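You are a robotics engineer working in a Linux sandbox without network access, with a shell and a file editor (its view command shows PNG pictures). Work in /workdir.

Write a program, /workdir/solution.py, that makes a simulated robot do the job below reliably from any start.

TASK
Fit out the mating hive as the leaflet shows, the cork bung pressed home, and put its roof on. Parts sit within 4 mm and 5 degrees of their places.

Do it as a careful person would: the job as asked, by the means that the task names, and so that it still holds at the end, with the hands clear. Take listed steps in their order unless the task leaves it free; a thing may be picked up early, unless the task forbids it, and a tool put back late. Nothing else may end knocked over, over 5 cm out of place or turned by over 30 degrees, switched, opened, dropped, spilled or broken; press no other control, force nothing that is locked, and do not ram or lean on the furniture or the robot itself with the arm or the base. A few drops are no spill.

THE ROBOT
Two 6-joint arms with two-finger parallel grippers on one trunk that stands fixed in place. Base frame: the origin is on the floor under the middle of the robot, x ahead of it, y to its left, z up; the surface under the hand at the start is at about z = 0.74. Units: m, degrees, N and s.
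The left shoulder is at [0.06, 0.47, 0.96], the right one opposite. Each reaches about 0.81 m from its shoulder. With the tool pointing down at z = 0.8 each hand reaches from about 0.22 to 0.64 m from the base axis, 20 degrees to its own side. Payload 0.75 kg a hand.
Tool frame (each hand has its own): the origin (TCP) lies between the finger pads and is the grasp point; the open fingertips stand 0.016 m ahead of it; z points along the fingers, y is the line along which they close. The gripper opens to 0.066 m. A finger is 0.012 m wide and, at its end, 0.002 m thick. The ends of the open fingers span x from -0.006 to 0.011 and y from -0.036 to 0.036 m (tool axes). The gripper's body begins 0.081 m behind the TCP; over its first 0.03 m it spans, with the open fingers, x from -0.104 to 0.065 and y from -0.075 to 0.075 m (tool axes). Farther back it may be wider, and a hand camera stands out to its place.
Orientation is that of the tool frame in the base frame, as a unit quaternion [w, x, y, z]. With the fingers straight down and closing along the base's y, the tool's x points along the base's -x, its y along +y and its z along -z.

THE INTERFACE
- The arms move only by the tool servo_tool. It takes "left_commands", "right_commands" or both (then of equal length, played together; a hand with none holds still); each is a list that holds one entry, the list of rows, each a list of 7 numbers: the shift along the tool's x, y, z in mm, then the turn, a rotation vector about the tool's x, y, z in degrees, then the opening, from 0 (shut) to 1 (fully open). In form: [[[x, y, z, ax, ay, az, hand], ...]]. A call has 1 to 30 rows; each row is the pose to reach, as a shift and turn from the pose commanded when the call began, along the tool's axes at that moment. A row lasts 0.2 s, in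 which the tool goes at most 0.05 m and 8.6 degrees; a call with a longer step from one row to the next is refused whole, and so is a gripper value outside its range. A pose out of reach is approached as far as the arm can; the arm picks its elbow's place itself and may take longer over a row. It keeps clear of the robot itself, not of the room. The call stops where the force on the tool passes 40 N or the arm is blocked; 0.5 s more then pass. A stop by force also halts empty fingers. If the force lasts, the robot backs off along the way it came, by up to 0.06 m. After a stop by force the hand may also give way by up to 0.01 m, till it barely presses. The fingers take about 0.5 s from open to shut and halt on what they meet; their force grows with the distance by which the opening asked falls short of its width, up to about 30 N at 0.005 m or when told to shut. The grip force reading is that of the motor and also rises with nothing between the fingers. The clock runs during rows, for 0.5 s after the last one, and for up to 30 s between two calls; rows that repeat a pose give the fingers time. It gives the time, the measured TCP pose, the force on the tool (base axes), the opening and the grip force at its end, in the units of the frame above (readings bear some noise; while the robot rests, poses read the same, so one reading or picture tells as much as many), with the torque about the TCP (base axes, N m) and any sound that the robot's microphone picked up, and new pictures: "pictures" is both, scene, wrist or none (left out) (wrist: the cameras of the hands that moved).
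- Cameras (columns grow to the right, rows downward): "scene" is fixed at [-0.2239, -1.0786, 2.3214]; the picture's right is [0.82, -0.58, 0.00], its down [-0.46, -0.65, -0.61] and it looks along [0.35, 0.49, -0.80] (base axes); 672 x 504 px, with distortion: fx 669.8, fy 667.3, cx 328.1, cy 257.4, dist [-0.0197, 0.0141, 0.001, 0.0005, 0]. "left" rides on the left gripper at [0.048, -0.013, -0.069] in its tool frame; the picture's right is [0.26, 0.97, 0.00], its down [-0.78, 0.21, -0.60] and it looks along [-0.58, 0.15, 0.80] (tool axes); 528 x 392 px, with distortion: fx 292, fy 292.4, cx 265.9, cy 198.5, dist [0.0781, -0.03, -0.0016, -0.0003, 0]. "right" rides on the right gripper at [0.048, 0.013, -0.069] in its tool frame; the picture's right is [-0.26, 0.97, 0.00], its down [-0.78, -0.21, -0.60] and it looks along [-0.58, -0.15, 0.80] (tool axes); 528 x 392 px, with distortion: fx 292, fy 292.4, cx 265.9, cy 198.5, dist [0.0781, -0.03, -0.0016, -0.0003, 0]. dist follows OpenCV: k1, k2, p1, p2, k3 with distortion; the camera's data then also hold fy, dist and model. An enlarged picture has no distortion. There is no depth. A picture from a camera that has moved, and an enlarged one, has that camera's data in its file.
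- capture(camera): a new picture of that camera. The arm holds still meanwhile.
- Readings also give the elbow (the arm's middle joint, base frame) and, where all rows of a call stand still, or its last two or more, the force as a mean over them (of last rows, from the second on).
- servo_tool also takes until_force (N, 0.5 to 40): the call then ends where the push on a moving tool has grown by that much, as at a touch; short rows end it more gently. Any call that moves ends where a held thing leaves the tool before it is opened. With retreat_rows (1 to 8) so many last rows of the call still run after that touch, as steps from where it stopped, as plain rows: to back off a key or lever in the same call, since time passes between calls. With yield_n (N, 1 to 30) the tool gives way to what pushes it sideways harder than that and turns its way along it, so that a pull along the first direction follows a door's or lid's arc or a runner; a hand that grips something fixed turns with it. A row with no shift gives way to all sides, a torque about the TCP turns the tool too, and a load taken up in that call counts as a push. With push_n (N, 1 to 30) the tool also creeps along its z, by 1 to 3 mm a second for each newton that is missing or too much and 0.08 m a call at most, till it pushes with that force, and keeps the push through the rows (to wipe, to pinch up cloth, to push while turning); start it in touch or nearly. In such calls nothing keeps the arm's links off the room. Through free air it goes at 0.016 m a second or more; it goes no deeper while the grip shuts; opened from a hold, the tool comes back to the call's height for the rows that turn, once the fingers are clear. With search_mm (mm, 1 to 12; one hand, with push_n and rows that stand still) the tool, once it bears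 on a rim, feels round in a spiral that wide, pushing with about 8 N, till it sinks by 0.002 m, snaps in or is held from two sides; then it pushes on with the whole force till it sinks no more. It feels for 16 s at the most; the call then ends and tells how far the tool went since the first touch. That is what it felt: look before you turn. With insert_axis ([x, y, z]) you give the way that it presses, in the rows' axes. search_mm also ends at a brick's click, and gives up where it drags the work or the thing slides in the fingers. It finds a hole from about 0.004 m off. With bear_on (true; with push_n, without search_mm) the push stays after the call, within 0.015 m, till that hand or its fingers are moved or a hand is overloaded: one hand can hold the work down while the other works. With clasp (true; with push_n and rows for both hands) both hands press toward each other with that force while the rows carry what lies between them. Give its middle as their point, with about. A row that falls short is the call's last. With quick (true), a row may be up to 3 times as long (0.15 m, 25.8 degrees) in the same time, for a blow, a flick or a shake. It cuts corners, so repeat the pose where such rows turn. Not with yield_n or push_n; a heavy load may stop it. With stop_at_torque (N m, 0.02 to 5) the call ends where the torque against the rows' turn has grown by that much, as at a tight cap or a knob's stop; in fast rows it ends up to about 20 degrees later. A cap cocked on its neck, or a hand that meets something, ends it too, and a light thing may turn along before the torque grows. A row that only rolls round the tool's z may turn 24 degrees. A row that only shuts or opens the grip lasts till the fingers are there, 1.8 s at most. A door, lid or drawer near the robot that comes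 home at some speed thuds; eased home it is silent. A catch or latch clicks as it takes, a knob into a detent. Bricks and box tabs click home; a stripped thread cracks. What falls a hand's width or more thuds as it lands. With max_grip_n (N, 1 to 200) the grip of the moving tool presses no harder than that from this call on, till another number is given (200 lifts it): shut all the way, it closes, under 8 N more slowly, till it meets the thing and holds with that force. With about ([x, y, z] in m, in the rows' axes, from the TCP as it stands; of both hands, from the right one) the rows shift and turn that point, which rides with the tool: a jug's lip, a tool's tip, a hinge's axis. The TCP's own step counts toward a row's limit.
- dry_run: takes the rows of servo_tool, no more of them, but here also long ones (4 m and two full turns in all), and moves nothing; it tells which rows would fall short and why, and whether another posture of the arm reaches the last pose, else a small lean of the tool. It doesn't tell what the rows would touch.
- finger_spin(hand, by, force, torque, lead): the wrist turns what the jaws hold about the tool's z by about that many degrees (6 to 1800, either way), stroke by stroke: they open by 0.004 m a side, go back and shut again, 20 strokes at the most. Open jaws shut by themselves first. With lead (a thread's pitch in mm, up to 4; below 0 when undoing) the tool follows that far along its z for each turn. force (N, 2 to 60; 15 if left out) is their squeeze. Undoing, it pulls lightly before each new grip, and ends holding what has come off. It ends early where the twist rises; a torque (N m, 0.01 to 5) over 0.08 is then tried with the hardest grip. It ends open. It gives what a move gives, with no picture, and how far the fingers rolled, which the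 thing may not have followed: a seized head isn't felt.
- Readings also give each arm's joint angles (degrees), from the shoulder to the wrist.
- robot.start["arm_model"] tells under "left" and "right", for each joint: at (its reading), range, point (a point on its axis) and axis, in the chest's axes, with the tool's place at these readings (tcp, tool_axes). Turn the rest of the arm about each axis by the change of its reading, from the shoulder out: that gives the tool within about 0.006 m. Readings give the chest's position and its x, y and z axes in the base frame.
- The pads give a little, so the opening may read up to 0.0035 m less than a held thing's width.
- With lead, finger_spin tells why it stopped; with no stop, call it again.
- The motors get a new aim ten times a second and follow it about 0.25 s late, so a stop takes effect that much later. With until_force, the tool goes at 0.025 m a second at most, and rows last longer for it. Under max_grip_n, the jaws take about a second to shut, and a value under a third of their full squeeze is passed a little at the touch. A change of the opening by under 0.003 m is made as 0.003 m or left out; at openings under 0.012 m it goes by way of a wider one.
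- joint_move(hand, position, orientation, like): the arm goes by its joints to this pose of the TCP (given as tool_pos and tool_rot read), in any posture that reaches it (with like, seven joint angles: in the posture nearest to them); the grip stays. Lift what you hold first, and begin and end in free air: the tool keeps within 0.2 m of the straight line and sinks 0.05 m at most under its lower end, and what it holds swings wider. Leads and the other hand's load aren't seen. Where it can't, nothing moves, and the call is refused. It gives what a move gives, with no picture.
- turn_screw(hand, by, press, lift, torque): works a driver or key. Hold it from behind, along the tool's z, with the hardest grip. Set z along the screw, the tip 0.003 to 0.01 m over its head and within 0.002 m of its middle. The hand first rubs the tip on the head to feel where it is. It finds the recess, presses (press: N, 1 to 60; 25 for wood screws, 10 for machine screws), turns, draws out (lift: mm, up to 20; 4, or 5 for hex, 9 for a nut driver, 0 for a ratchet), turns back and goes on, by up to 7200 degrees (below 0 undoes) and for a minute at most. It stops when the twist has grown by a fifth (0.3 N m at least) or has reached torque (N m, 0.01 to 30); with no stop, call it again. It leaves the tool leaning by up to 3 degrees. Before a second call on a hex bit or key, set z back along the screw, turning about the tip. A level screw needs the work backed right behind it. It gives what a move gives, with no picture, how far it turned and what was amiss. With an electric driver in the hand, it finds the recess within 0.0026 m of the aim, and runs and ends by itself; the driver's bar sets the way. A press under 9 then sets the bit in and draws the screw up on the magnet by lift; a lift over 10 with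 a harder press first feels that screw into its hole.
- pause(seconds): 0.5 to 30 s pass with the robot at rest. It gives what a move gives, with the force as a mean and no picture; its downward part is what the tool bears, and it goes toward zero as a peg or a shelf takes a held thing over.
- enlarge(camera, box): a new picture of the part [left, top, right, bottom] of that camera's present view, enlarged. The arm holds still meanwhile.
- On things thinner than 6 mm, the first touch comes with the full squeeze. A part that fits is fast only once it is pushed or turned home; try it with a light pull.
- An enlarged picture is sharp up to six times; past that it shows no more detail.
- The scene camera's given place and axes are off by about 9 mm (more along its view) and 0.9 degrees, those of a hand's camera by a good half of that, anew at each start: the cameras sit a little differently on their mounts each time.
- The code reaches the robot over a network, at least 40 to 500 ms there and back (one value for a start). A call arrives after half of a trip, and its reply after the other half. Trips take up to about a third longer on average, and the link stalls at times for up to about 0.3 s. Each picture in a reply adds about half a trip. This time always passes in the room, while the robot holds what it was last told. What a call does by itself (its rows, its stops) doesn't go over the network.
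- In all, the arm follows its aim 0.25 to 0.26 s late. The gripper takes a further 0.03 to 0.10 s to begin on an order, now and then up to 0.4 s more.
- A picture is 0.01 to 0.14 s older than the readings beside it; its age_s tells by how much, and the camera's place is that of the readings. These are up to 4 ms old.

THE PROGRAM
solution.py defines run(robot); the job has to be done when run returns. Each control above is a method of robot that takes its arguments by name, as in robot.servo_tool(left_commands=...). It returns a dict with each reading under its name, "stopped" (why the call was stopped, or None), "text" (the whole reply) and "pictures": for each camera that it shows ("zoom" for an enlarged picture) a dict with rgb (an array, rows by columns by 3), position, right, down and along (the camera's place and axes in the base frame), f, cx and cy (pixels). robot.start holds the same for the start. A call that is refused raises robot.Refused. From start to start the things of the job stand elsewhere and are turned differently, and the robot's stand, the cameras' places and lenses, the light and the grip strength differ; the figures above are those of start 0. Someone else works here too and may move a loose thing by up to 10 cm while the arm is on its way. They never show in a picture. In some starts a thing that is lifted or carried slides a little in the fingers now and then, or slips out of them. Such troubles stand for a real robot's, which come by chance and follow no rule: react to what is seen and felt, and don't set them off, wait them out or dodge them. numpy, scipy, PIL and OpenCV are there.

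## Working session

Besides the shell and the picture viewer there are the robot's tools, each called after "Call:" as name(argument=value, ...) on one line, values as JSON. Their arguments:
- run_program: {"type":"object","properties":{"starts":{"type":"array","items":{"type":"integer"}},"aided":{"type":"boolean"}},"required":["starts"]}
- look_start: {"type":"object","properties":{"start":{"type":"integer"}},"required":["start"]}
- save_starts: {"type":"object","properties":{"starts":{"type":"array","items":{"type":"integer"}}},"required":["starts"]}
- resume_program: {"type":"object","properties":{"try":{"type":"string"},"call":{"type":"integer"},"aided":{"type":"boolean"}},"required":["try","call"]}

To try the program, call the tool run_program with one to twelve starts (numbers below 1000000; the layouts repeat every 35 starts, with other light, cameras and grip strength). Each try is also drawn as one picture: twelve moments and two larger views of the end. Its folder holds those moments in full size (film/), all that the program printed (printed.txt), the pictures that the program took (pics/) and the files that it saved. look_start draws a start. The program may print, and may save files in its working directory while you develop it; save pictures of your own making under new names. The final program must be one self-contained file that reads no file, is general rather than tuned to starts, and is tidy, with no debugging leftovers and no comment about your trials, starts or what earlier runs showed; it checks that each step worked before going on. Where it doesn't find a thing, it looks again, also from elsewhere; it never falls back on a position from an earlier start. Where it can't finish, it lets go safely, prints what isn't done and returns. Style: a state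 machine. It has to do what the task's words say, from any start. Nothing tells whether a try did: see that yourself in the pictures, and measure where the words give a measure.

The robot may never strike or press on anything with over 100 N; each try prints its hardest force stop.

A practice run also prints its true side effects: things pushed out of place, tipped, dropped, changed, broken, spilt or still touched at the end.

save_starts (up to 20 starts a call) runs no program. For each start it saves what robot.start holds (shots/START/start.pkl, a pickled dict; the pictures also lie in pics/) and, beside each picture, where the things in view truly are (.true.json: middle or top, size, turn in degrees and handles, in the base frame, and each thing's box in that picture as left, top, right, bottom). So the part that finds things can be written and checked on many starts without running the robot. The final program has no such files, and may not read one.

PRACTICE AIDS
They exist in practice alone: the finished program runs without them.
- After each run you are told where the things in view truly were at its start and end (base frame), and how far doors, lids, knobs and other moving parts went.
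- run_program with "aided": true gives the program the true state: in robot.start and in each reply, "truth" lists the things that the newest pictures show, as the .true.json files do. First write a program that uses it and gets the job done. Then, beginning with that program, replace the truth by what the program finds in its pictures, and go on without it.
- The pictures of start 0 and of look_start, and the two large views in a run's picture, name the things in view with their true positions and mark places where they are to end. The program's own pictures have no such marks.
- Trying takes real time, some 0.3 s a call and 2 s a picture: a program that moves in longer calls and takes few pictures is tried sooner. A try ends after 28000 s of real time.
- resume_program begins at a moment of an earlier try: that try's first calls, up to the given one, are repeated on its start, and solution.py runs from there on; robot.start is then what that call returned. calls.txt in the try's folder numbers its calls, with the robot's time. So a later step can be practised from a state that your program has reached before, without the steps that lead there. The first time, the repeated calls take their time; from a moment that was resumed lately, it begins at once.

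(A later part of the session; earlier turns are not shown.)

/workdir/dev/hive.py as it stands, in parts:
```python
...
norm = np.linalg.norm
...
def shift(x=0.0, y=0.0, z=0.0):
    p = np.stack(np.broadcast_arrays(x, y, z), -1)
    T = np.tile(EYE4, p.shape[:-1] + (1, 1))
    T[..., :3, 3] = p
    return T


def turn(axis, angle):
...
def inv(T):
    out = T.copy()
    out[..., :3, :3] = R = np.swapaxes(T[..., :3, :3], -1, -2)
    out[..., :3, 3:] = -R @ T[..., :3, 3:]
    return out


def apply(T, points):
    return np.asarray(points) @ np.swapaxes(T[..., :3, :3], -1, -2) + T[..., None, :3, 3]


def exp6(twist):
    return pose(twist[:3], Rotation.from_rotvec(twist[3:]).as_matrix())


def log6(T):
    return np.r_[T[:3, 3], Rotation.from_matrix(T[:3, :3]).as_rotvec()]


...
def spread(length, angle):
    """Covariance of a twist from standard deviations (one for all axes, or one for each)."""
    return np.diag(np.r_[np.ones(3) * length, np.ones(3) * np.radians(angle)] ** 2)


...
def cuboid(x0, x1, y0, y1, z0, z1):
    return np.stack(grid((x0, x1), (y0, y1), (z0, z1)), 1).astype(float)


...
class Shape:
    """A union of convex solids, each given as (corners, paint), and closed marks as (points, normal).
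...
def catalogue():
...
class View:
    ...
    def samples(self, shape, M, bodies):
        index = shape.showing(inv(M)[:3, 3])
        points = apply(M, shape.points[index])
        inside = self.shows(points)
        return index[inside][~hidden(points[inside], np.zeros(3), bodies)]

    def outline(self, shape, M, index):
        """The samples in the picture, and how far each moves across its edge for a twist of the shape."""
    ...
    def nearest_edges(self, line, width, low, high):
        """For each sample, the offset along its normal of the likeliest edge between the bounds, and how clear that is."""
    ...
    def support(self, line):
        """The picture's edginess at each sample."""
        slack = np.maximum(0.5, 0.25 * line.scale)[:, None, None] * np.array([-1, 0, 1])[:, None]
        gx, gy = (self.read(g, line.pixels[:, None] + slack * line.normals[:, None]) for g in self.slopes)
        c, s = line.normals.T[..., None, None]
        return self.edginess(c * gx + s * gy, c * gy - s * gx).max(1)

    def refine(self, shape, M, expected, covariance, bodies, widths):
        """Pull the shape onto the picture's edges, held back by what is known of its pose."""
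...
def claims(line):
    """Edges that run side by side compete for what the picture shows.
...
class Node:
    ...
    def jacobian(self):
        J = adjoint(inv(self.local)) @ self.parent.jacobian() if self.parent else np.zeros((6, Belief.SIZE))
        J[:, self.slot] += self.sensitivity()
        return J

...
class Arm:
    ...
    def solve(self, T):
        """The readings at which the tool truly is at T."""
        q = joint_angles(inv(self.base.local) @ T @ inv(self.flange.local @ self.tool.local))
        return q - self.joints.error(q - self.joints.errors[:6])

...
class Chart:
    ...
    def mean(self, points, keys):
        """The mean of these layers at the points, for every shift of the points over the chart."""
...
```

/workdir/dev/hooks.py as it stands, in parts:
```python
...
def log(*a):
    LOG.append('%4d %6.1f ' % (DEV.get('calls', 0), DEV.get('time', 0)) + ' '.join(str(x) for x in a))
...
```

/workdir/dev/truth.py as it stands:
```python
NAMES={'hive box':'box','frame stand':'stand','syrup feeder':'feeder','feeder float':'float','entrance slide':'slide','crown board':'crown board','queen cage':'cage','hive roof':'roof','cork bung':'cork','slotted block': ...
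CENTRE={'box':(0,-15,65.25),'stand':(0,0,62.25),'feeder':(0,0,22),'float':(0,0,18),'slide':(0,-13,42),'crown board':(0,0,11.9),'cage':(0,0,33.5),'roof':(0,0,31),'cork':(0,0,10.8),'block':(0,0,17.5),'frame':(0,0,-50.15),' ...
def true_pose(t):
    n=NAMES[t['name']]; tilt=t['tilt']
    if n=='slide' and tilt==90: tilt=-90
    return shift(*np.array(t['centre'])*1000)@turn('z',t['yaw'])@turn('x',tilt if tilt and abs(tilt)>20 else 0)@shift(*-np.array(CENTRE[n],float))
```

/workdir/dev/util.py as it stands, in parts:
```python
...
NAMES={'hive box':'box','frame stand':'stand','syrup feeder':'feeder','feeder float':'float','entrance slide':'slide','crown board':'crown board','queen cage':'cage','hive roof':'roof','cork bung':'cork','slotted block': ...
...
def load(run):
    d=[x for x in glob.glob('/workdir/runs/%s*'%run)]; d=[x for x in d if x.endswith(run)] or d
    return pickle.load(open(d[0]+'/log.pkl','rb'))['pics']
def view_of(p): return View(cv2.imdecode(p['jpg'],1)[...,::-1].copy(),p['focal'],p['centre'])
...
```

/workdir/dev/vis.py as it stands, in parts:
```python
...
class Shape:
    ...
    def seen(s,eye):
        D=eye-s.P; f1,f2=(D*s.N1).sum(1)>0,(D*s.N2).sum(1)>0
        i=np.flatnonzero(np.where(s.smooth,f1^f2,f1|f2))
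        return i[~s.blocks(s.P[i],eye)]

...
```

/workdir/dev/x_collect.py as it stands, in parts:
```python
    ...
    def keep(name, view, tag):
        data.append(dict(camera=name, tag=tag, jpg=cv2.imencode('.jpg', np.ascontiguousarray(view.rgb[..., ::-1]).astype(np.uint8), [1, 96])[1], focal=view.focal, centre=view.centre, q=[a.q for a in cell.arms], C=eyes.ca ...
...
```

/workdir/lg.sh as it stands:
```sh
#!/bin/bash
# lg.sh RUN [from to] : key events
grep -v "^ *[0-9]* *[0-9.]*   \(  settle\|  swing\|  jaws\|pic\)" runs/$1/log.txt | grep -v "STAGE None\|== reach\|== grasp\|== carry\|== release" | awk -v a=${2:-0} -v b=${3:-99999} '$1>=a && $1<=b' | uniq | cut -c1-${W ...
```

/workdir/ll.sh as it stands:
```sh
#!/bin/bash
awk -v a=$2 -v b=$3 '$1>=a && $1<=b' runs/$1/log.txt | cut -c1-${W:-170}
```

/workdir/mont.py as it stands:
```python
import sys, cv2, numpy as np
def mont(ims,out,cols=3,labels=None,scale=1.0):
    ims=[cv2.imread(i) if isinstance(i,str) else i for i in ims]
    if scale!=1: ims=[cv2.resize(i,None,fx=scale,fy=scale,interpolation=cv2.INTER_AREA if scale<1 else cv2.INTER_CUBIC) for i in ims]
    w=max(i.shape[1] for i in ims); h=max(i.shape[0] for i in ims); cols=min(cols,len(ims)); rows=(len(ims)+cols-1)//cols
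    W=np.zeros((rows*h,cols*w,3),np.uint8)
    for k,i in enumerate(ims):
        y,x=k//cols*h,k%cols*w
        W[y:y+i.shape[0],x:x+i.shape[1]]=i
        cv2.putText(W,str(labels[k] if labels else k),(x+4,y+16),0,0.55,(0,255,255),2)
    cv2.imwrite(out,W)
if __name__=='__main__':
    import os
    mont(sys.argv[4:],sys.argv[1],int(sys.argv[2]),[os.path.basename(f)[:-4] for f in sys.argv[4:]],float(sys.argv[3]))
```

View /workdir/pics/a.png

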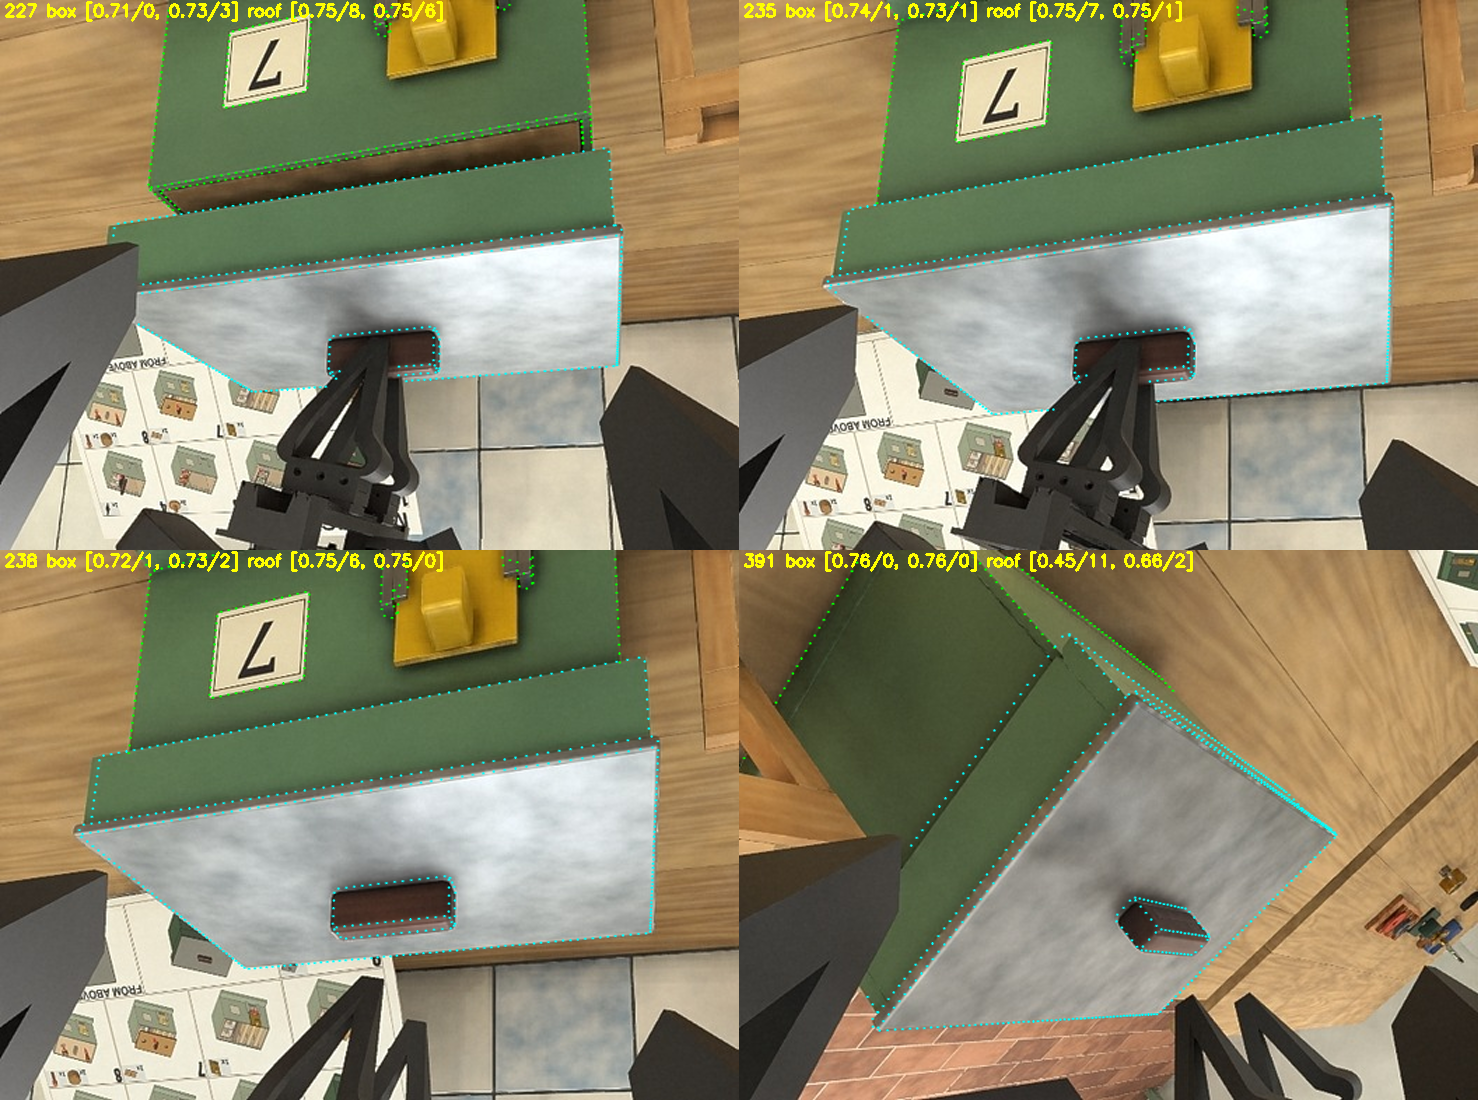

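```bash
cd /workdir && W=150 ./lg.sh 017_start107 230 600 | grep -v "lower\|== insert\|in hand" | head -90
```

```text
 259  571.6   gate 110.0 True height 19.1 at [-1.5  1.6 18.8  0.3 -0.   0.2] (4.4s)
 272  589.1   gate 12.5 True height 0.0 at [-0.4  0.8 -0.1  0.1  0.2 -0.1] (2.4s)
 278  596.8 RELEASED frame off [-0.5  0.6 -0.  -0.   0.2 -0.2] TRUE [-0.6  1.5  1. ] tilt 0 yaw -0 
 278  596.8 PLAN frame 1.1 R24>box 
 291  628.0 PLAN frame 0.0 R25>box 
 304  657.4   gate 107.5 True height 22.4 at [ 0.2  0.3 22.3 -0.2 -0.   0.1] (4.0s)
 310  665.8   gate 18.5 True height 0.0 at [-0.2  1.  -0.1  0.1 -0.1  0.2] (3.1s)
 316  672.5 RELEASED frame off [-0.6  0.9  0.2  0.  -0.7  0.2] TRUE [-0.5  0.6  1. ] tilt 0 yaw 1 (2.1s)
 316  672.5 PLAN frame 11.9 L24>stand R24>box (7.8s)
 316  672.5 PLAN frame 11.9 L24>stand R24>box (7.9s)
 339  742.9   gate 110.0 True height 20.0 at [-0.9  1.  19.7  0.2 -0.   0.1] (2.9s)
 350  757.7   gate 12.5 True height 0.2 at [-1.   0.8 -0.   0.1 -0.1  0.2] (2.8s)
 356  764.6 RELEASED frame off [-0.2  0.7 -0.2 -0.1  0.2  0. ] TRUE [0.4 1.4 1. ] tilt 0 yaw -0 
 356  764.6 PLAN frame 4.6 R24>box 
 386  828.8   gate 107.5 True height 23.8 at [-0.6  0.8 23.6  0.2  0.2 -0. ] (3.4s)
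 396  842.8   gate 18.5 True height 0.6 at [ 0.9  1.4  0.2  0.4  0.1 -0.2] (3.1s)
 402  849.6 RELEASED frame off [ 0.   1.2  0.2  0.1  0.7 -0.3] TRUE [0.5 1.7 1. ] tilt 0 yaw 0 
 402  849.6 PLAN slide 21.9 R70>(392,-358) R35>block R12>box (4.4s)
 402  849.6 PLAN slide 21.9 R70>(392,-358) R35>block R12>box (4.3s)
 423  901.0 RELEASED slide off [ 1.5 -0.2  0.7 -0.7  0.8  0.1]  
 423  901.0 PLAN slide 7.3 R35>block R12>box (4.1s)
 450  958.2   gate 30.5 True height 0.3 at [-0.4  0.5  0.2 -0.1 -0.2  0.2] (2.9s)
 456  964.9 RELEASED slide off [-0.4  1.   0.8  3.9 -0.2  0.1] TRUE [-1.  -1.3  0. ] tilt 4 yaw 0 
 456  964.9 PLAN slide 0.6 R12>box 
 482 1036.3   gate 117.0 True height 62.6 at [-1.2 -5.7 62.5 -0.1  0.1  0.4] (3.6s)
 493 1049.4   gate 56.5 False height 55.5 at [-3.  -3.3 53.9 -4.   0.5 -0.1] (3.3s)
 503 1067.7   gate 56.5 True height 0.1 at [-0.9  0.1 -0.1  0.2  0.3 -0.1] (3.4s)
 509 1074.6 RELEASED slide off [-1.  -0.1  0.   1.6  0.4 -0. ] TRUE [-0.5 -1.3  0.8] tilt 2 yaw 0 
 509 1074.6 PLAN crown board 8.1 L12>stand R24>box (2.7s)
 512 1092.2 == recover crown board Lost(crown board)
 514 1098.2 == seek crown board 
 519 1106.3 FOUND crown board [456.1 370.7 740. ] vs truth [ 3.1  4.7 -0.1] tilt 0/0
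 519 1106.3 look_down [444.7 312.5 440.    0.    0. ] missing [] 
 519 1106.3 PLAN crown board 8.6 L0>stand R35>box (2.8s)
 540 1157.9 RELEASED crown board off [ 0.2 -0.7  0.2 -0.2 -0.1 -0. ] TRUE [ 1.  -0.1  0.9] tilt 0 yaw 0 
 540 1157.9 PLAN crown board 2.6 R35>box 
 573 1219.5   gate 6.0 False height 6.4 at [-0.3  1.5  3.7  0.2 -1.4  0.2] (5.2s)
 584 1235.2   gate 6.0 False height 8.6 at [-1.  -0.2  4.6 -2.2  0.8  0.4] (2.7s)
 596 1251.2   gate 6.0 False height 6.2 at [ 0.2  0.7  3.4  0.1 -1.4  0.2] (2.3s)
```

```bash
cd /workdir && cat > dev/t_scale.py <<'E'
"""scale bias of each model: free single-picture fit against truth, camera placed by the nearest big thing"""
from util import *
import collections
kinds=catalogue(); out=collections.defaultdict(list)
def truths(H,call,name):
    best=[]
    for c,tr in H:
        if c>call: break
        x=[t for t in tr if NAMES.get(t['name'])==name]
        if x: best=x if c==call or name in('box','stand') else []
    return best
for run in sorted(glob.glob('/workdir/runs/017_start*')):
    L=pickle.load(open(run+'/log.pkl','rb')); H=L['history']; seen=collections.Counter()
    for k,p in enumerate(L['pics']):
        F=[f for f in p['fits'] if f['result']]
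        ref=[f for f in F if f['name']=='box']
        if not ref or len(F)<2: continue
        tb=truths(H,p['call'],'box')
        if not tb: continue
        v=None
        for f in F:
            if f['name'] in('box',) or seen[f['name']]>5: continue
            ts=truths(H,p['call'],f['name'])
            if not ts: continue
            v=v or view_of(p)
            def free(f):
                back=inv(f['C']); sh=kinds[f['name']].shape
                bodies=[(kinds[n].shape,back@T) for n,T in f['others']]
                return v.refine(sh,f['after'],f['after'],spread(6,1.5),bodies,[2,1.5,1.5,1.5])
            mb,mt=free(ref[0]),free(f)
            if not mb or not mt or mb.information[:3,:3].trace()<50: continue
            B=true_pose(tb[0]); Bb=f['C']@ref[0]['after']
            W=f['C']@f['after']; mid=apply(W,CENTRE[f['name']])[0]
            off=apply(Bb,CENTRE['box'])[0]-np.array(tb[0]['centre'])*1000
            t=min(ts,key=lambda t:norm(np.array(t['centre'])*1000+off-mid)); c=np.array(t['centre'])*1000+off
            if norm(c-mid)>12: continue
            eye=f['C'][:3,3]; got=apply(f['C']@mt.pose,CENTRE[f['name']])[0]; gb=apply(f['C']@mb.pose,CENTRE['box'])[0]
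            d=norm(c-eye); seen[f['name']]+=1
            out[f['name']].append((100*(norm(got-eye)/d-1),100*(norm(gb-eye)/norm(apply(Bb,CENTRE['box'])[0]-eye)-1),d,*(mid-c)))
for n,a in out.items():
    a=np.array(a); print('%-12s n=%3d'%(n,len(a)),'scale%% med %.2f sd %.2f'%(np.median(a[:,0]),a[:,0].std()),'box %.2f'%np.median(a[:,1]),'belief err mean',a[:,3:].mean(0),'sd',a[:,3:].std(0))
E
cd dev && time python3 t_scale.py; cat geo.py | head -80
```

```text
block        n=  7 scale% med -0.06 sd 0.36 box -0.04 belief err mean [ 0.   -0.58  0.27] sd [1.13 0.47 0.2 ]
roof         n= 57 scale% med 0.28 sd 0.56 box 0.01 belief err mean [ 0.82 -0.26 -2.12] sd [2.02 0.99 1.28]
stand        n=  6 scale% med -0.01 sd 0.18 box 0.01 belief err mean [-0.34  0.2  -0.16] sd [1.44 0.73 0.16]
feeder       n= 60 scale% med 0.27 sd 0.47 box 0.01 belief err mean [-0.03 -0.16 -0.62] sd [0.72 0.92 0.41]
float        n= 54 scale% med -0.36 sd 0.53 box -0.05 belief err mean [-0.01 -0.19 -0.39] sd [0.61 0.61 0.56]
excluder     n= 54 scale% med 0.53 sd 0.54 box -0.00 belief err mean [-0.13 -0.27 -0.78] sd [0.5  0.55 0.41]
frame        n= 54 scale% med 0.41 sd 0.49 box 0.01 belief err mean [-0.34 -0.37 -0.81] sd [0.63 0.69 0.43]
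slide        n= 48 scale% med 0.34 sd 0.72 box -0.00 belief err mean [-0.9  -0.21 -1.1 ] sd [0.91 1.19 0.53]
crown board  n= 49 scale% med 0.09 sd 0.27 box 0.04 belief err mean [-0.16  0.28 -0.44] sd [0.58 0.58 0.35]
cork         n= 48 scale% med -0.18 sd 0.41 box 0.07 belief err mean [ 0.18  0.31 -0.38] sd [0.7  0.85 0.46]
cage         n= 48 scale% med -0.65 sd 0.70 box -0.02 belief err mean [-0.27  0.61  0.31] sd [1.05 1.12 0.63]
from vis import *
UP=(0,0,1)
def rect(x0,x1,y0,y1,axis,w): return np.array([np.insert(np.array(p,float),axis,w) for p in((x0,y0),(x1,y0),(x1,y1),(x0,y1))])
BOX=dict(X=108,Y=69.5,H=130.3,sh=3.8,F=12,land=30,lin=8.2,Hl=124.6,Hn=111.5,n0=-79,n1=-45,n2=-11,n3=23,nw=9,nw3=9,ch=2.6,px0=35,px1=39,pz=91.3,shelf=75.3,
         g=2.4,gw=5,gd=5.4,gz=108,rx=-45,ro=31,ri=20,rm=25.8,rd=7.5,rz=62,rz2=70,lx0=22.5,lx1=68.5,lz0=46,lz1=92,ex=15,ez=25)
def box(p):
    globals().update(p); xi,yi=X-sh,Y-sh; xl,yl=xi-lin,yi-lin
    S=[(block(-X,X,-Y-land,Y,0,F),'green')]
    for s in(-1,1):
        S+=[(block(-X,X,s*yi,s*Y,F,H),'green'),(block(s*xi,s*X,-yi,yi,F,H),'green'),(block(s*xl,s*xi,-yl,yl,F,Hl),'wood'),(block(-xi,xi,s*yl,s*yi,F,Hn),'wood')]
        e=[-xi,n0-nw,n0+nw,n1-nw,n1+nw,n2-nw,n2+nw,n3-nw3,n3+nw3,xi]
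        for k in range(5):
            a,b=e[2*k],e[2*k+1]
            S.append((slab([(a,Hn),(b,Hn)]+([(b,Hl-ch),(b-ch,Hl)] if k<4 else [(b,Hl)])+([(a+ch,Hl),(a,Hl-ch)] if k else [(a,Hl)]),1,s*yl,s*yi),'wood'))
        for u in(-1,1): S.append((slab([(n3+u*g,F),(n3+u*(g+gw),F),(n3+u*(g+gw),gz),(n3+u*g,gz-7)],1,s*(yl-gd),s*yl),'wood'))
        S+=[(block(rx+s*rm,rx+s*ro,-Y-rd,-Y,F,rz2),'grey'),(block(rx+s*ri,rx+s*rm,-Y-rd,-Y-4,F,rz),'grey')]
    S+=[(block(px0,px1,-yl,yl,shelf-5,pz),'wood'),(block(px1,xl,-yl,yl,shelf-5,shelf),'wood')]
    return S,[(rect(lx0,lx1,lz0,lz1,1,-Y),(0,-1,0)),(rect(rx-ex,rx+ex,F,ez,1,-Y),(0,-1,0))]
def circ(r,z,x=0,y=0): return (ring(r,z,x,y),UP)
def oct_(X,Y,c): return [(X,Y-c),(X-c,Y),(c-X,Y),(-X,Y-c),(-X,c-Y),(c-X,-Y),(X-c,-Y),(X,c-Y)]
def rrect(X,Y,r,n=6):
    return [((X-r)*np.sign(np.cos(a0+.7))+r*np.cos(a),(Y-r)*np.sign(np.sin(a0+.7))+r*np.sin(a)) for a0 in np.arange(4)*np.pi/2 for a in a0+np.linspace(0,np.pi/2,n)]
FEEDER=dict(X=27,Y=56,H=44,r=4.5,w=3,d=1.5,dz=43.5)
def feeder(p):
    globals().update(p); S=[(slab(rrect(X,Y,r),2,0,3),'w'),(block(w-X,X-w,-d,d,3,dz),'w')]
    R=rrect(X,Y,r)
    for s in(-1,1):
        S+=[(block(s*(X-w),s*X,r-Y,Y-r,3,H),'w'),(slab([q for q in R if q[1]*s>Y-w]+[(X-.3,s*(Y-w)),(.3-X,s*(Y-w))],2,3,H),'w')]
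    return S,[]
FLOAT=dict(R=22,h=6,c=1,r=6.5,H=36,c2=1.5)
def floatp(p):
    globals().update(p); return [(drum((R-c,0),(R,c),(R,h-c),(R-c,h)),'w'),(drum((r,h),(r,H-c2),(r-c2,H)),'w')],[]
CAGE=dict(r=7,h=47,R=11,H=67,c=2)
def cage(p):
    globals().update(p); return [(drum((r,0),(r,h)),'o'),(drum((R,h),(R,H-c),(R-c,H)),'c')],[]
CORK=dict(r=11,h=8,R=15,H=22,c=2)
def cork(p):
    globals().update(p); return [(drum((r-1,0),(r,h)),'o'),(drum((R,h),(R,H-c),(R-c,H)),'c')],[]
CROWN=dict(X=103,Y=64.5,h=6,hx=7,hy=20,hc=0,H=24,bx=68,br=11,sx=-62,sr=8,c=1)
def handle(x,y,z0,z1,c): return np.vstack([slab(oct_(x,y,c),2,z0,z1-c),block(c-x,x-c,c-y,y-c,z1-c,z1)[1::2]])
def crown(p):
    globals().update(p); return [(block(-X,X,-Y,Y,0,h),'wood'),(block(hc-hx,hc+hx,-hy,hy,h,H),'dark')],[circ(br,h,bx),circ(sr,h,sx)]
ROOF=dict(X=120.5,Y=82,h0=38,h=42,sx=115,sy=76.5,hx=25,hy=8,H=62)
def roof(p):
    globals().update(p); return [(block(-X,X,-Y,Y,h0,h),'grey'),(block(-sx,sx,-sy,sy,0,h0),'green'),(block(-hx,hx,-hy,hy,h,H),'dark')],[]
SLIDE=dict(X=25,L=84,t=3,c=3,c2=3,tx=8,t0=64,t1=80,D=26,s0=5,s1=22,sx=15)
def slide(p):
    globals().update(p)
    return [(slab([(c-X,0),(X-c,0),(X,c2),(X,L),(-X,L),(-X,c2)],1,-t,0),'y'),(block(-tx,tx,-D,-t,t0,t1),'y')],[]
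FRAME=dict(bw=8,bl=64.5,bh=12,fw=5,fl=50,fh=100,fs=5)
def frame(p):
    globals().update(p)
    return [(block(-bw,bw,-bl,bl,-bh,0),'w'),(block(-fw,fw,-fl,fl,-fh,fs-fh),'w'),(block(-1,1,fs-fl,fl-fs,fs-fh,-bh),'wax')]+[(block(-fw,fw,s*(fl-fs),s*fl,fs-fh,-bh),'w') for s in(-1,1)],[]
EXCL=dict(ew=1.5,el=56,eh=109)
STAND=dict(SX=100,SY=69.5,SH=124.5,so=3.8,si=57.5,nb=112,nw=9,rb=100,base=4,BY=69.5,BX=100,pw=12,py0=57.5,py1=69.5,ch=2.6,top=124,pitch=50)
def stand(p):
    globals().update(p); yi=SY-so; S=[(block(-BX,BX,-BY,BY,0,base),'w')]
    e=[-SX]+[pitch*(k-1.5)+u*nw for k in range(4) for u in(-1,1)]+[SX]
    for s in(-1,1):
        S+=[(block(-SX,SX,s*yi,s*SY,rb,SH),'w'),(block(-SX,SX,s*si,s*yi,rb,nb),'w')]
        for k in range(5):
            a,b=e[2*k],e[2*k+1]
            S.append((slab([(a,nb),(b,nb)]+([(b,top-ch),(b-ch,top)] if k<4 else [(b,top)])+([(a+ch,top),(a,top-ch)] if k else [(a,top)]),1,s*si,s*yi),'w'))
        for u in(-1,1): S.append((block(u*(SX-pw),u*SX,s*py0,s*py1,base,rb),'w'))
    return S,[]
def fullstand(p):
    S,_=stand(p); F,_=frame(p)
    for k in range(4):
        o=np.array([pitch*(k-1.5),0,nb+bh])
        S+=[(a+o,'f') for a,_ in F] if k<3 else [(F[0][0]+o,'d'),(block(-ew,ew,-el,el,-eh,-bh)+o,'g')]
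    return S,[]
BLOCK=dict(X=40,Y=50,b=3,H=35,y0=0,y1=50,g=3.5,jw=10,jc=-25,jh=30,hy=25,hr=8,jx=40,bx=40)
def slotblock(p):
    globals().update(p)
    return [(block(-X,X,-Y,Y,0,b),'w'),(block(-bx,bx,y0,y1,b,H),'w')]+[(block(-jx,jx,jc+s*g,jc+s*(g+jw),b,jh),'w') for s in(-1,1)],[circ(hr,H,0,hy)]
real	0m56.267s
user	1m36.853s
sys	0m3.904s
```

```bash
cd /workdir && cat > dev/t_roof0.py <<'E'
from util import *
P=load('017_start107')
ims=[]
for k,box in ((238,(40,130,110,90)),(238,(400,60,110,90)),(238,(225,215,110,90)),(391,(70,270,110,90)),(391,(225,40,110,90)),(391,(245,225,110,90))):
    im=cv2.imdecode(P[k]['jpg'],1); u,v,w,h=box
    ims.append(cv2.resize(im[v:v+h,u:u+w],None,fx=4.5,fy=4.5,interpolation=cv2.INTER_CUBIC))
mont(ims,'/workdir/pics/a.png',3,['']*6)
E
cd dev && python3 t_roof0.py
```

```text
(no output)
```

View /workdir/pics/a.png

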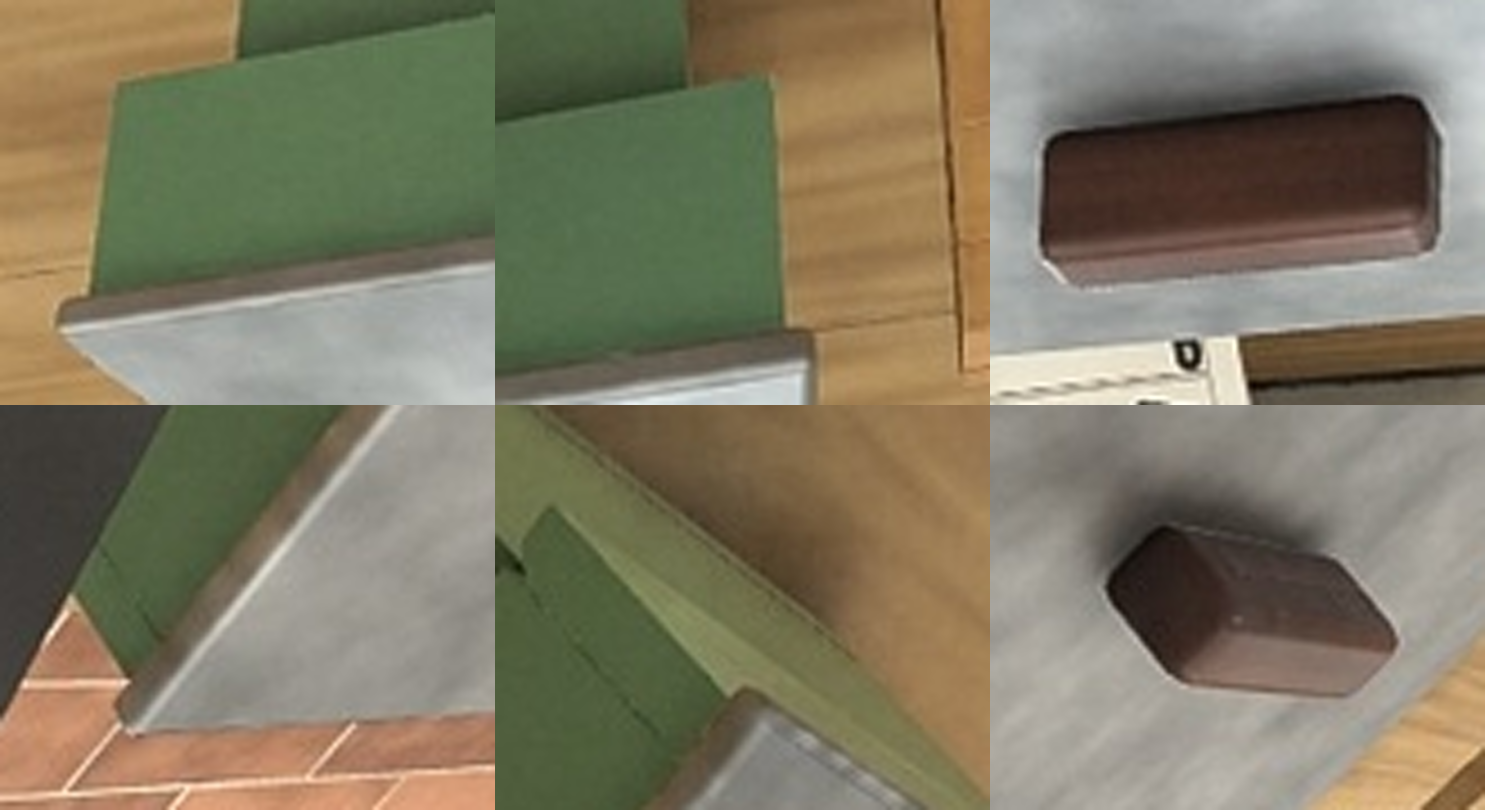

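```bash
cd /workdir && cat > dev/t_roof.py <<'E'
from util import *
kinds=catalogue()
def truths(H,call,name):
    best=[]
    for c,tr in H:
        if c>call: break
        x=[t for t in tr if NAMES.get(t['name'])==name]
        if x: best=x if c==call or name in('box','stand') else []
    return best
D=[]
for run in sorted(glob.glob('/workdir/runs/01[57]_start*')):
    L=pickle.load(open(run+'/log.pkl','rb')); H=L.get('history'); n=m=0
    if not H: continue
    for k,p in enumerate(L['pics'][::-1]):
        F={f['name']:f for f in p['fits'] if f['result']}
        if 'roof' not in F: continue
        f=F['roof']; t=truths(H,p['call'],'roof'); tb=truths(H,p['call'],'box')
        if not t or not tb or t[0]['tilt']: continue
        Bb=[T for nm,T in f['others'] if nm=='box']
        if not Bb: continue
        off=apply(Bb[0],CENTRE['box'])[0]-np.array(tb[0]['centre'])*1000
        W=f['C']@f['after']; c=np.array(t[0]['centre'])*1000+off; mid=apply(W,CENTRE['roof'])[0]
        if 'box' in F and n<4: n+=1; sig=(0.5,0.5,0.4)
        elif abs(t[0]['centre'][2]-.771)<.002 and p['call']>200 and m<2: m+=1; sig=(3,3,0.5); c=np.r_[mid[:2],771]
        else: continue
        yaw=np.degrees(np.arctan2(W[1,0],W[0,0])); T=shift(*c)@turn('z',yaw)@shift(z=-31); back=inv(f['C'])
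        arms=[]
        D.append((view_of(p),back@T,sig,[(kinds[nm].shape,back@X) for nm,X in f['others']],f,run[-8:],len(L['pics'])-1-k))
print(len(D))
names='X Y z0 z1 sx sy b hx hy H'.split(); p=np.array([120.5,81.8,37,41.5,118,78,0,28.8,6.9,62.])
def shape(p):
    X,Y,z0,z1,sx,sy,b,hx,hy,H=p
    return Shape([(cuboid(-X,X,-Y,Y,z0,z1),'zinc'),(cuboid(-sx,sx,-sy,sy,b,z0),'skirt'),(cuboid(-hx,hx,-hy,hy,z1,H),'red')],gap=4)
def dpoints(P,p):
    X,Y,z0,z1,sx,sy,b,hx,hy,H=p; J=np.zeros((len(P),3,10)); x,y,z=P.T; e=lambda a,b:np.abs(np.abs(a)-b)<1e-3
    J[:,0,0]=e(x,X)*np.sign(x);J[:,1,1]=e(y,Y)*np.sign(y);J[:,2,2]=e(z,z0);J[:,2,3]=e(z,z1);J[:,0,4]=e(x,sx)*np.sign(x);J[:,1,5]=e(y,sy)*np.sign(y);J[:,2,6]=np.abs(z-b)<1e-3
    J[:,0,7]=e(x,hx)*np.sign(x);J[:,1,8]=e(y,hy)*np.sign(y);J[:,2,9]=e(z,H); return J
Ms=[d[1].copy() for d in D]
for it,width in enumerate((5,4,3,3,2.5,2,2,1.5,1.5)):
    sh=shape(p); A=np.eye(10)*0.05; g=np.zeros(10); keep=[]; sc=[]
    for i,(v,M0,sig,bodies,f,run,k) in enumerate(D):
        M=Ms[i]; idx=v.samples(sh,M,bodies)
        if len(idx)<10: keep.append(None); continue
        line=v.outline(sh,M,idx); l,lo,hi=claims(line); w_=max(width,0.45*np.median(line.scale))
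        off,clear=v.nearest_edges(line,w_,lo-.3*w_,hi+.3*w_); w=clear*l/np.maximum(12,10*line.scale)/(0.1+(0.15*line.scale)**2)/(1+(2*off/w_)**2)**2
        Jp=np.einsum('ni,nij->nj',line.jacobian[:,:3],dpoints(sh.points[idx],p)); J=line.jacobian
        pr=np.linalg.inv(spread(sig,(0.15,0.15,1))); dr=log6(inv(M0)@M)
        Hxx=J.T@(J*w[:,None])+pr; Hxp=J.T@(Jp*w[:,None]); gx=J.T@(w*off)-pr@dr
        A+=Jp.T@(Jp*w[:,None])-Hxp.T@np.linalg.solve(Hxx,Hxp); g+=Jp.T@(w*off)-Hxp.T@np.linalg.solve(Hxx,gx); keep.append((Hxx,Hxp,gx)); sc.append(np.average(v.support(line),weights=l))
    dp=np.linalg.solve(A,g)*1.3; p=p+dp
    for i,kk in enumerate(keep):
        if kk: Ms[i]=Ms[i]@exp6(np.linalg.solve(kk[0],kk[2]-kk[1]@dp))
    print(dict(zip(names,p.round(1).tolist())),'score %.3f'%np.mean(sc),np.mean([log6(inv(d[1])@M)[:3] for d,M in zip(D,Ms)],0))
for label,q in (('old',[120.5,81.8,37,41.5,118,78,0,28.8,6.9,62.]),('new',p)):
    sh=shape(q); E=[]
    for v,M0,sig,bodies,f,run,k in D:
        m=v.refine(sh,M0,M0,spread(5,1),bodies,[4,3,2,1.5,1.5,1.5])
        if m and sig[0]<1: e=(m.pose-M0)[:3,3]; E.append((*(f['C'][:3,:3]@e),e@M0[:3,3]/norm(M0[:3,3]),m.score))
    print(label,np.mean(E,0),np.std(E,0))
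E
cd dev && time python3 t_roof.py
```

```text
110
{'X': 120.2, 'Y': 81.8, 'z0': 38.6, 'z1': 40.4, 'sx': 117.7, 'sy': 79.1, 'b': -0.5, 'hx': 28.7, 'hy': 6.7, 'H': 61.5} score 0.489 [ 0.02 -0.06  0.16]
{'X': 120.0, 'Y': 81.7, 'z0': 38.3, 'z1': 40.3, 'sx': 117.6, 'sy': 79.2, 'b': -0.3, 'hx': 28.8, 'hy': 6.6, 'H': 61.4} score 0.556 [ 0.07 -0.07  0.09]
{'X': 120.0, 'Y': 81.6, 'z0': 38.1, 'z1': 40.2, 'sx': 117.7, 'sy': 79.2, 'b': -0.4, 'hx': 28.8, 'hy': 6.5, 'H': 61.3} score 0.566 [ 0.07 -0.11  0.08]
{'X': 119.9, 'Y': 81.6, 'z0': 38.1, 'z1': 40.2, 'sx': 117.7, 'sy': 79.2, 'b': -0.4, 'hx': 28.8, 'hy': 6.5, 'H': 61.2} score 0.568 [ 0.07 -0.12  0.08]
{'X': 119.9, 'Y': 81.6, 'z0': 38.0, 'z1': 40.1, 'sx': 117.7, 'sy': 79.2, 'b': -0.4, 'hx': 28.8, 'hy': 6.5, 'H': 61.2} score 0.569 [ 0.06 -0.13  0.08]
{'X': 119.9, 'Y': 81.5, 'z0': 38.0, 'z1': 40.1, 'sx': 117.7, 'sy': 79.2, 'b': -0.5, 'hx': 28.8, 'hy': 6.5, 'H': 61.2} score 0.569 [ 0.03 -0.14  0.08]
{'X': 119.9, 'Y': 81.5, 'z0': 38.0, 'z1': 40.1, 'sx': 117.7, 'sy': 79.2, 'b': -0.5, 'hx': 28.8, 'hy': 6.5, 'H': 61.2} score 0.569 [ 0.02 -0.15  0.08]
{'X': 119.9, 'Y': 81.5, 'z0': 38.0, 'z1': 40.1, 'sx': 117.7, 'sy': 79.2, 'b': -0.5, 'hx': 28.7, 'hy': 6.5, 'H': 61.2} score 0.569 [ 0.   -0.15  0.08]
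{'X': 119.9, 'Y': 81.5, 'z0': 38.0, 'z1': 40.0, 'sx': 117.7, 'sy': 79.1, 'b': -0.5, 'hx': 28.7, 'hy': 6.5, 'H': 61.2} score 0.568 [-0.01 -0.16  0.07]
old [ 0.78 -0.25 -1.38  1.18  0.52] [1.72 2.34 1.69 2.87 0.11]
new [ 0.49  0.03  0.01 -0.    0.58] [1.38 1.32 1.48 1.6  0.11]
real	0m23.612s
user	0m22.360s
sys	0m1.237s
```

```bash
cd /workdir/dev && sed 's/p=np.array(\[120.5,81.8,37,41.5,118,78,0,28.8,6.9,62.\])/p=np.array([120,81.5,35.5,40.5,117.7,79.1,-.4,28.8,6.5,61.2])/; s/(5,4,3,3,2.5,2,2,1.5,1.5)/(3,2,2,1.5,1.5,1.5,1.5)/' t_roof.py > /tmp/t_roof2.py && cp /tmp/t_roof2.py t_roof2.py && python3 t_roof2.py | tail -4; rm t_roof2.py
```

```text
{'X': 119.8, 'Y': 81.6, 'z0': 34.4, 'z1': 40.0, 'sx': 117.7, 'sy': 78.9, 'b': -0.6, 'hx': 28.9, 'hy': 6.3, 'H': 61.2} score 0.552 [-0.05 -0.08  0.07]
{'X': 119.9, 'Y': 81.6, 'z0': 34.4, 'z1': 40.0, 'sx': 117.7, 'sy': 78.9, 'b': -0.6, 'hx': 28.9, 'hy': 6.3, 'H': 61.1} score 0.552 [-0.05 -0.08  0.07]
old [ 0.78 -0.25 -1.38  1.18  0.52] [1.72 2.34 1.69 2.87 0.11]
new [ 0.39  0.19 -0.06 -0.09  0.56] [1.22 1.5  1.31 1.52 0.12]
```

```bash
cd /workdir && cat dev/replay.py; W=220 ./ll.sh 017_start109 20 60 | grep -v "swing\|pic" | tail -32
```

```text
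from plot import *
def replay(run,call,fitted=0):
    """A cell as it was believed at a call of an earlier run"""
    n=int(run.split('start')[-1]); D=pickle.load(open(f'/workdir/runs/{run}/log.pkl','rb'))
    fit=[f for p in D['pics'] if p['call']<=call for f in p['fits']][-1]
    robot=types.SimpleNamespace(start=pickle.load(open(f'/workdir/shots/{n%35 if n%35<20 else 0}/start.pkl','rb')))
    cell=Cell(robot)
    for name,T in fit['others']+[(fit['name'],fit['C']@fit['after'])]:
        t=next(x for x in cell.things if x.name==name and not x.known); t.rest(Site(None,T,()),1)
    for f in [f for p in D['pics'] if p['call']<=call for f in p['fits']][::-1]:
        for name in {n for n,_ in f['others']}:
            if not any(x.known for x in cell.things if x.name==name):
                for x,(_,T) in zip([x for x in cell.things if x.name==name],[o for o in f['others'] if o[0]==name]): x.rest(Site(None,T,()),1)
    for t in cell.things:
        if t.name in('frame','excluder') and t.known and norm((inv(cell.stand.pose)@t.pose)[:2,3])<85: t.rest(Site(cell.stand,inv(cell.stand.pose)@t.pose,STAND_GATES),1)
    for arm,(q,o,T) in zip(cell.arms,fit['arms']):
        arm.joints.readings=q; arm.joints.nudge(0); arm.opening=o
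    cell.bound_room()
    for i in range(fitted):
        t,site=cell.task(); t.rest(site,1); cell.fitted.append(t)
    return cell
if __name__=='__main__':
    cell=replay(sys.argv[1],int(sys.argv[2]),int(sys.argv[3])); P=Planner(cell); S=Stager(cell,P)
    print([(t.name,t.pose[:2,3].round()) for t in cell.things if t.known and not t.bases], cell.backs)
    _e=S.effort; _d=S.drag
    def eff(place,ig=(),limit=np.inf):
        r=_e(place,ig,limit); print('  effort',place[:2,3],[t.name for t in ig],'%.0f'%r,'limit %.0f'%limit); return r
    def dr(place):
        r=_d(place); print('  drag',place[:2,3],'%.1f'%r[0]); return r
    S.effort=eff; S.drag=dr
    t=time.time(); print(S.better_place(), time.time()-t)
    cv2.imwrite('/workdir/pics/a.png',plot(cell,'',0.6))
  20   48.7 look_down [ 520 -370  440    0    0] missing [cage, float, cork] (6.7s)
  23   59.7 FOUND cage [ 333.4 -233.2  740. ] vs truth [ 2.5 -1.1  0.5] tilt 0/0
  24   59.7 FOUND float [ 396.1 -243.5  740. ] vs truth [ 3.1 -0.5  0. ] tilt 0/0
  24   59.7 look_down [ 520 -120  440    0    0] missing [cork] (2.7s)
  26   67.9 look_down [ 400. -620.  340.   25.    0.] missing [cork] 
  29   79.4 look_down [400. 400. 340.  25.   0.] missing [cork] 
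  31   83.5 look_down [400. 130. 340.  25.   0.] missing [cork] 
  33   87.2 look_down [ 400. -370.  340.   25.    0.] missing [cork] 
  35   91.0 look_down [ 400. -120.  340.   25.    0.] missing [cork] 
  38  101.6 look_down [ 620.  -620.   380.   -25.     0.1] missing [cork] 
  42  114.5 look_down [620.  400.  380.  -25.    0.1] missing [cork] 
  44  118.2 look_down [620.  130.  380.  -25.    0.1] missing [cork] 
  46  122.3 look_down [ 620.  -370.   380.   -25.     0.1] missing [cork] 
  50  134.2 FOUND cork [ 681.5 -167.1  740. ] vs truth [ 1.5  1.9 -0.2] tilt 0/0
  50  134.2 look_down [ 620.  -120.   380.   -25.     0.1] missing [] 
  53  138.9 FOUND stand [445.5 164.5 740.1] vs truth [-1.7  1.4  0.3] tilt 0/0
  53  138.9 look_down [431.4 212.2 440.    0.    0. ] missing [] (4.5s)
  54  138.9 PLAN feeder inf NONE 
  54  138.9 PLAN feeder 66.1 R35>box 
  54  138.9 PLAN feeder 33.0 R45>box 
  54  138.9 PLAN feeder 33.8 R45>box 
  54  138.9 STAGE None (12.7s)
  54  138.9 PLAN feeder inf NONE 
  54  138.9 == give_up feeder no way to move the feeder 
  54  138.9 == finish feeder 
```

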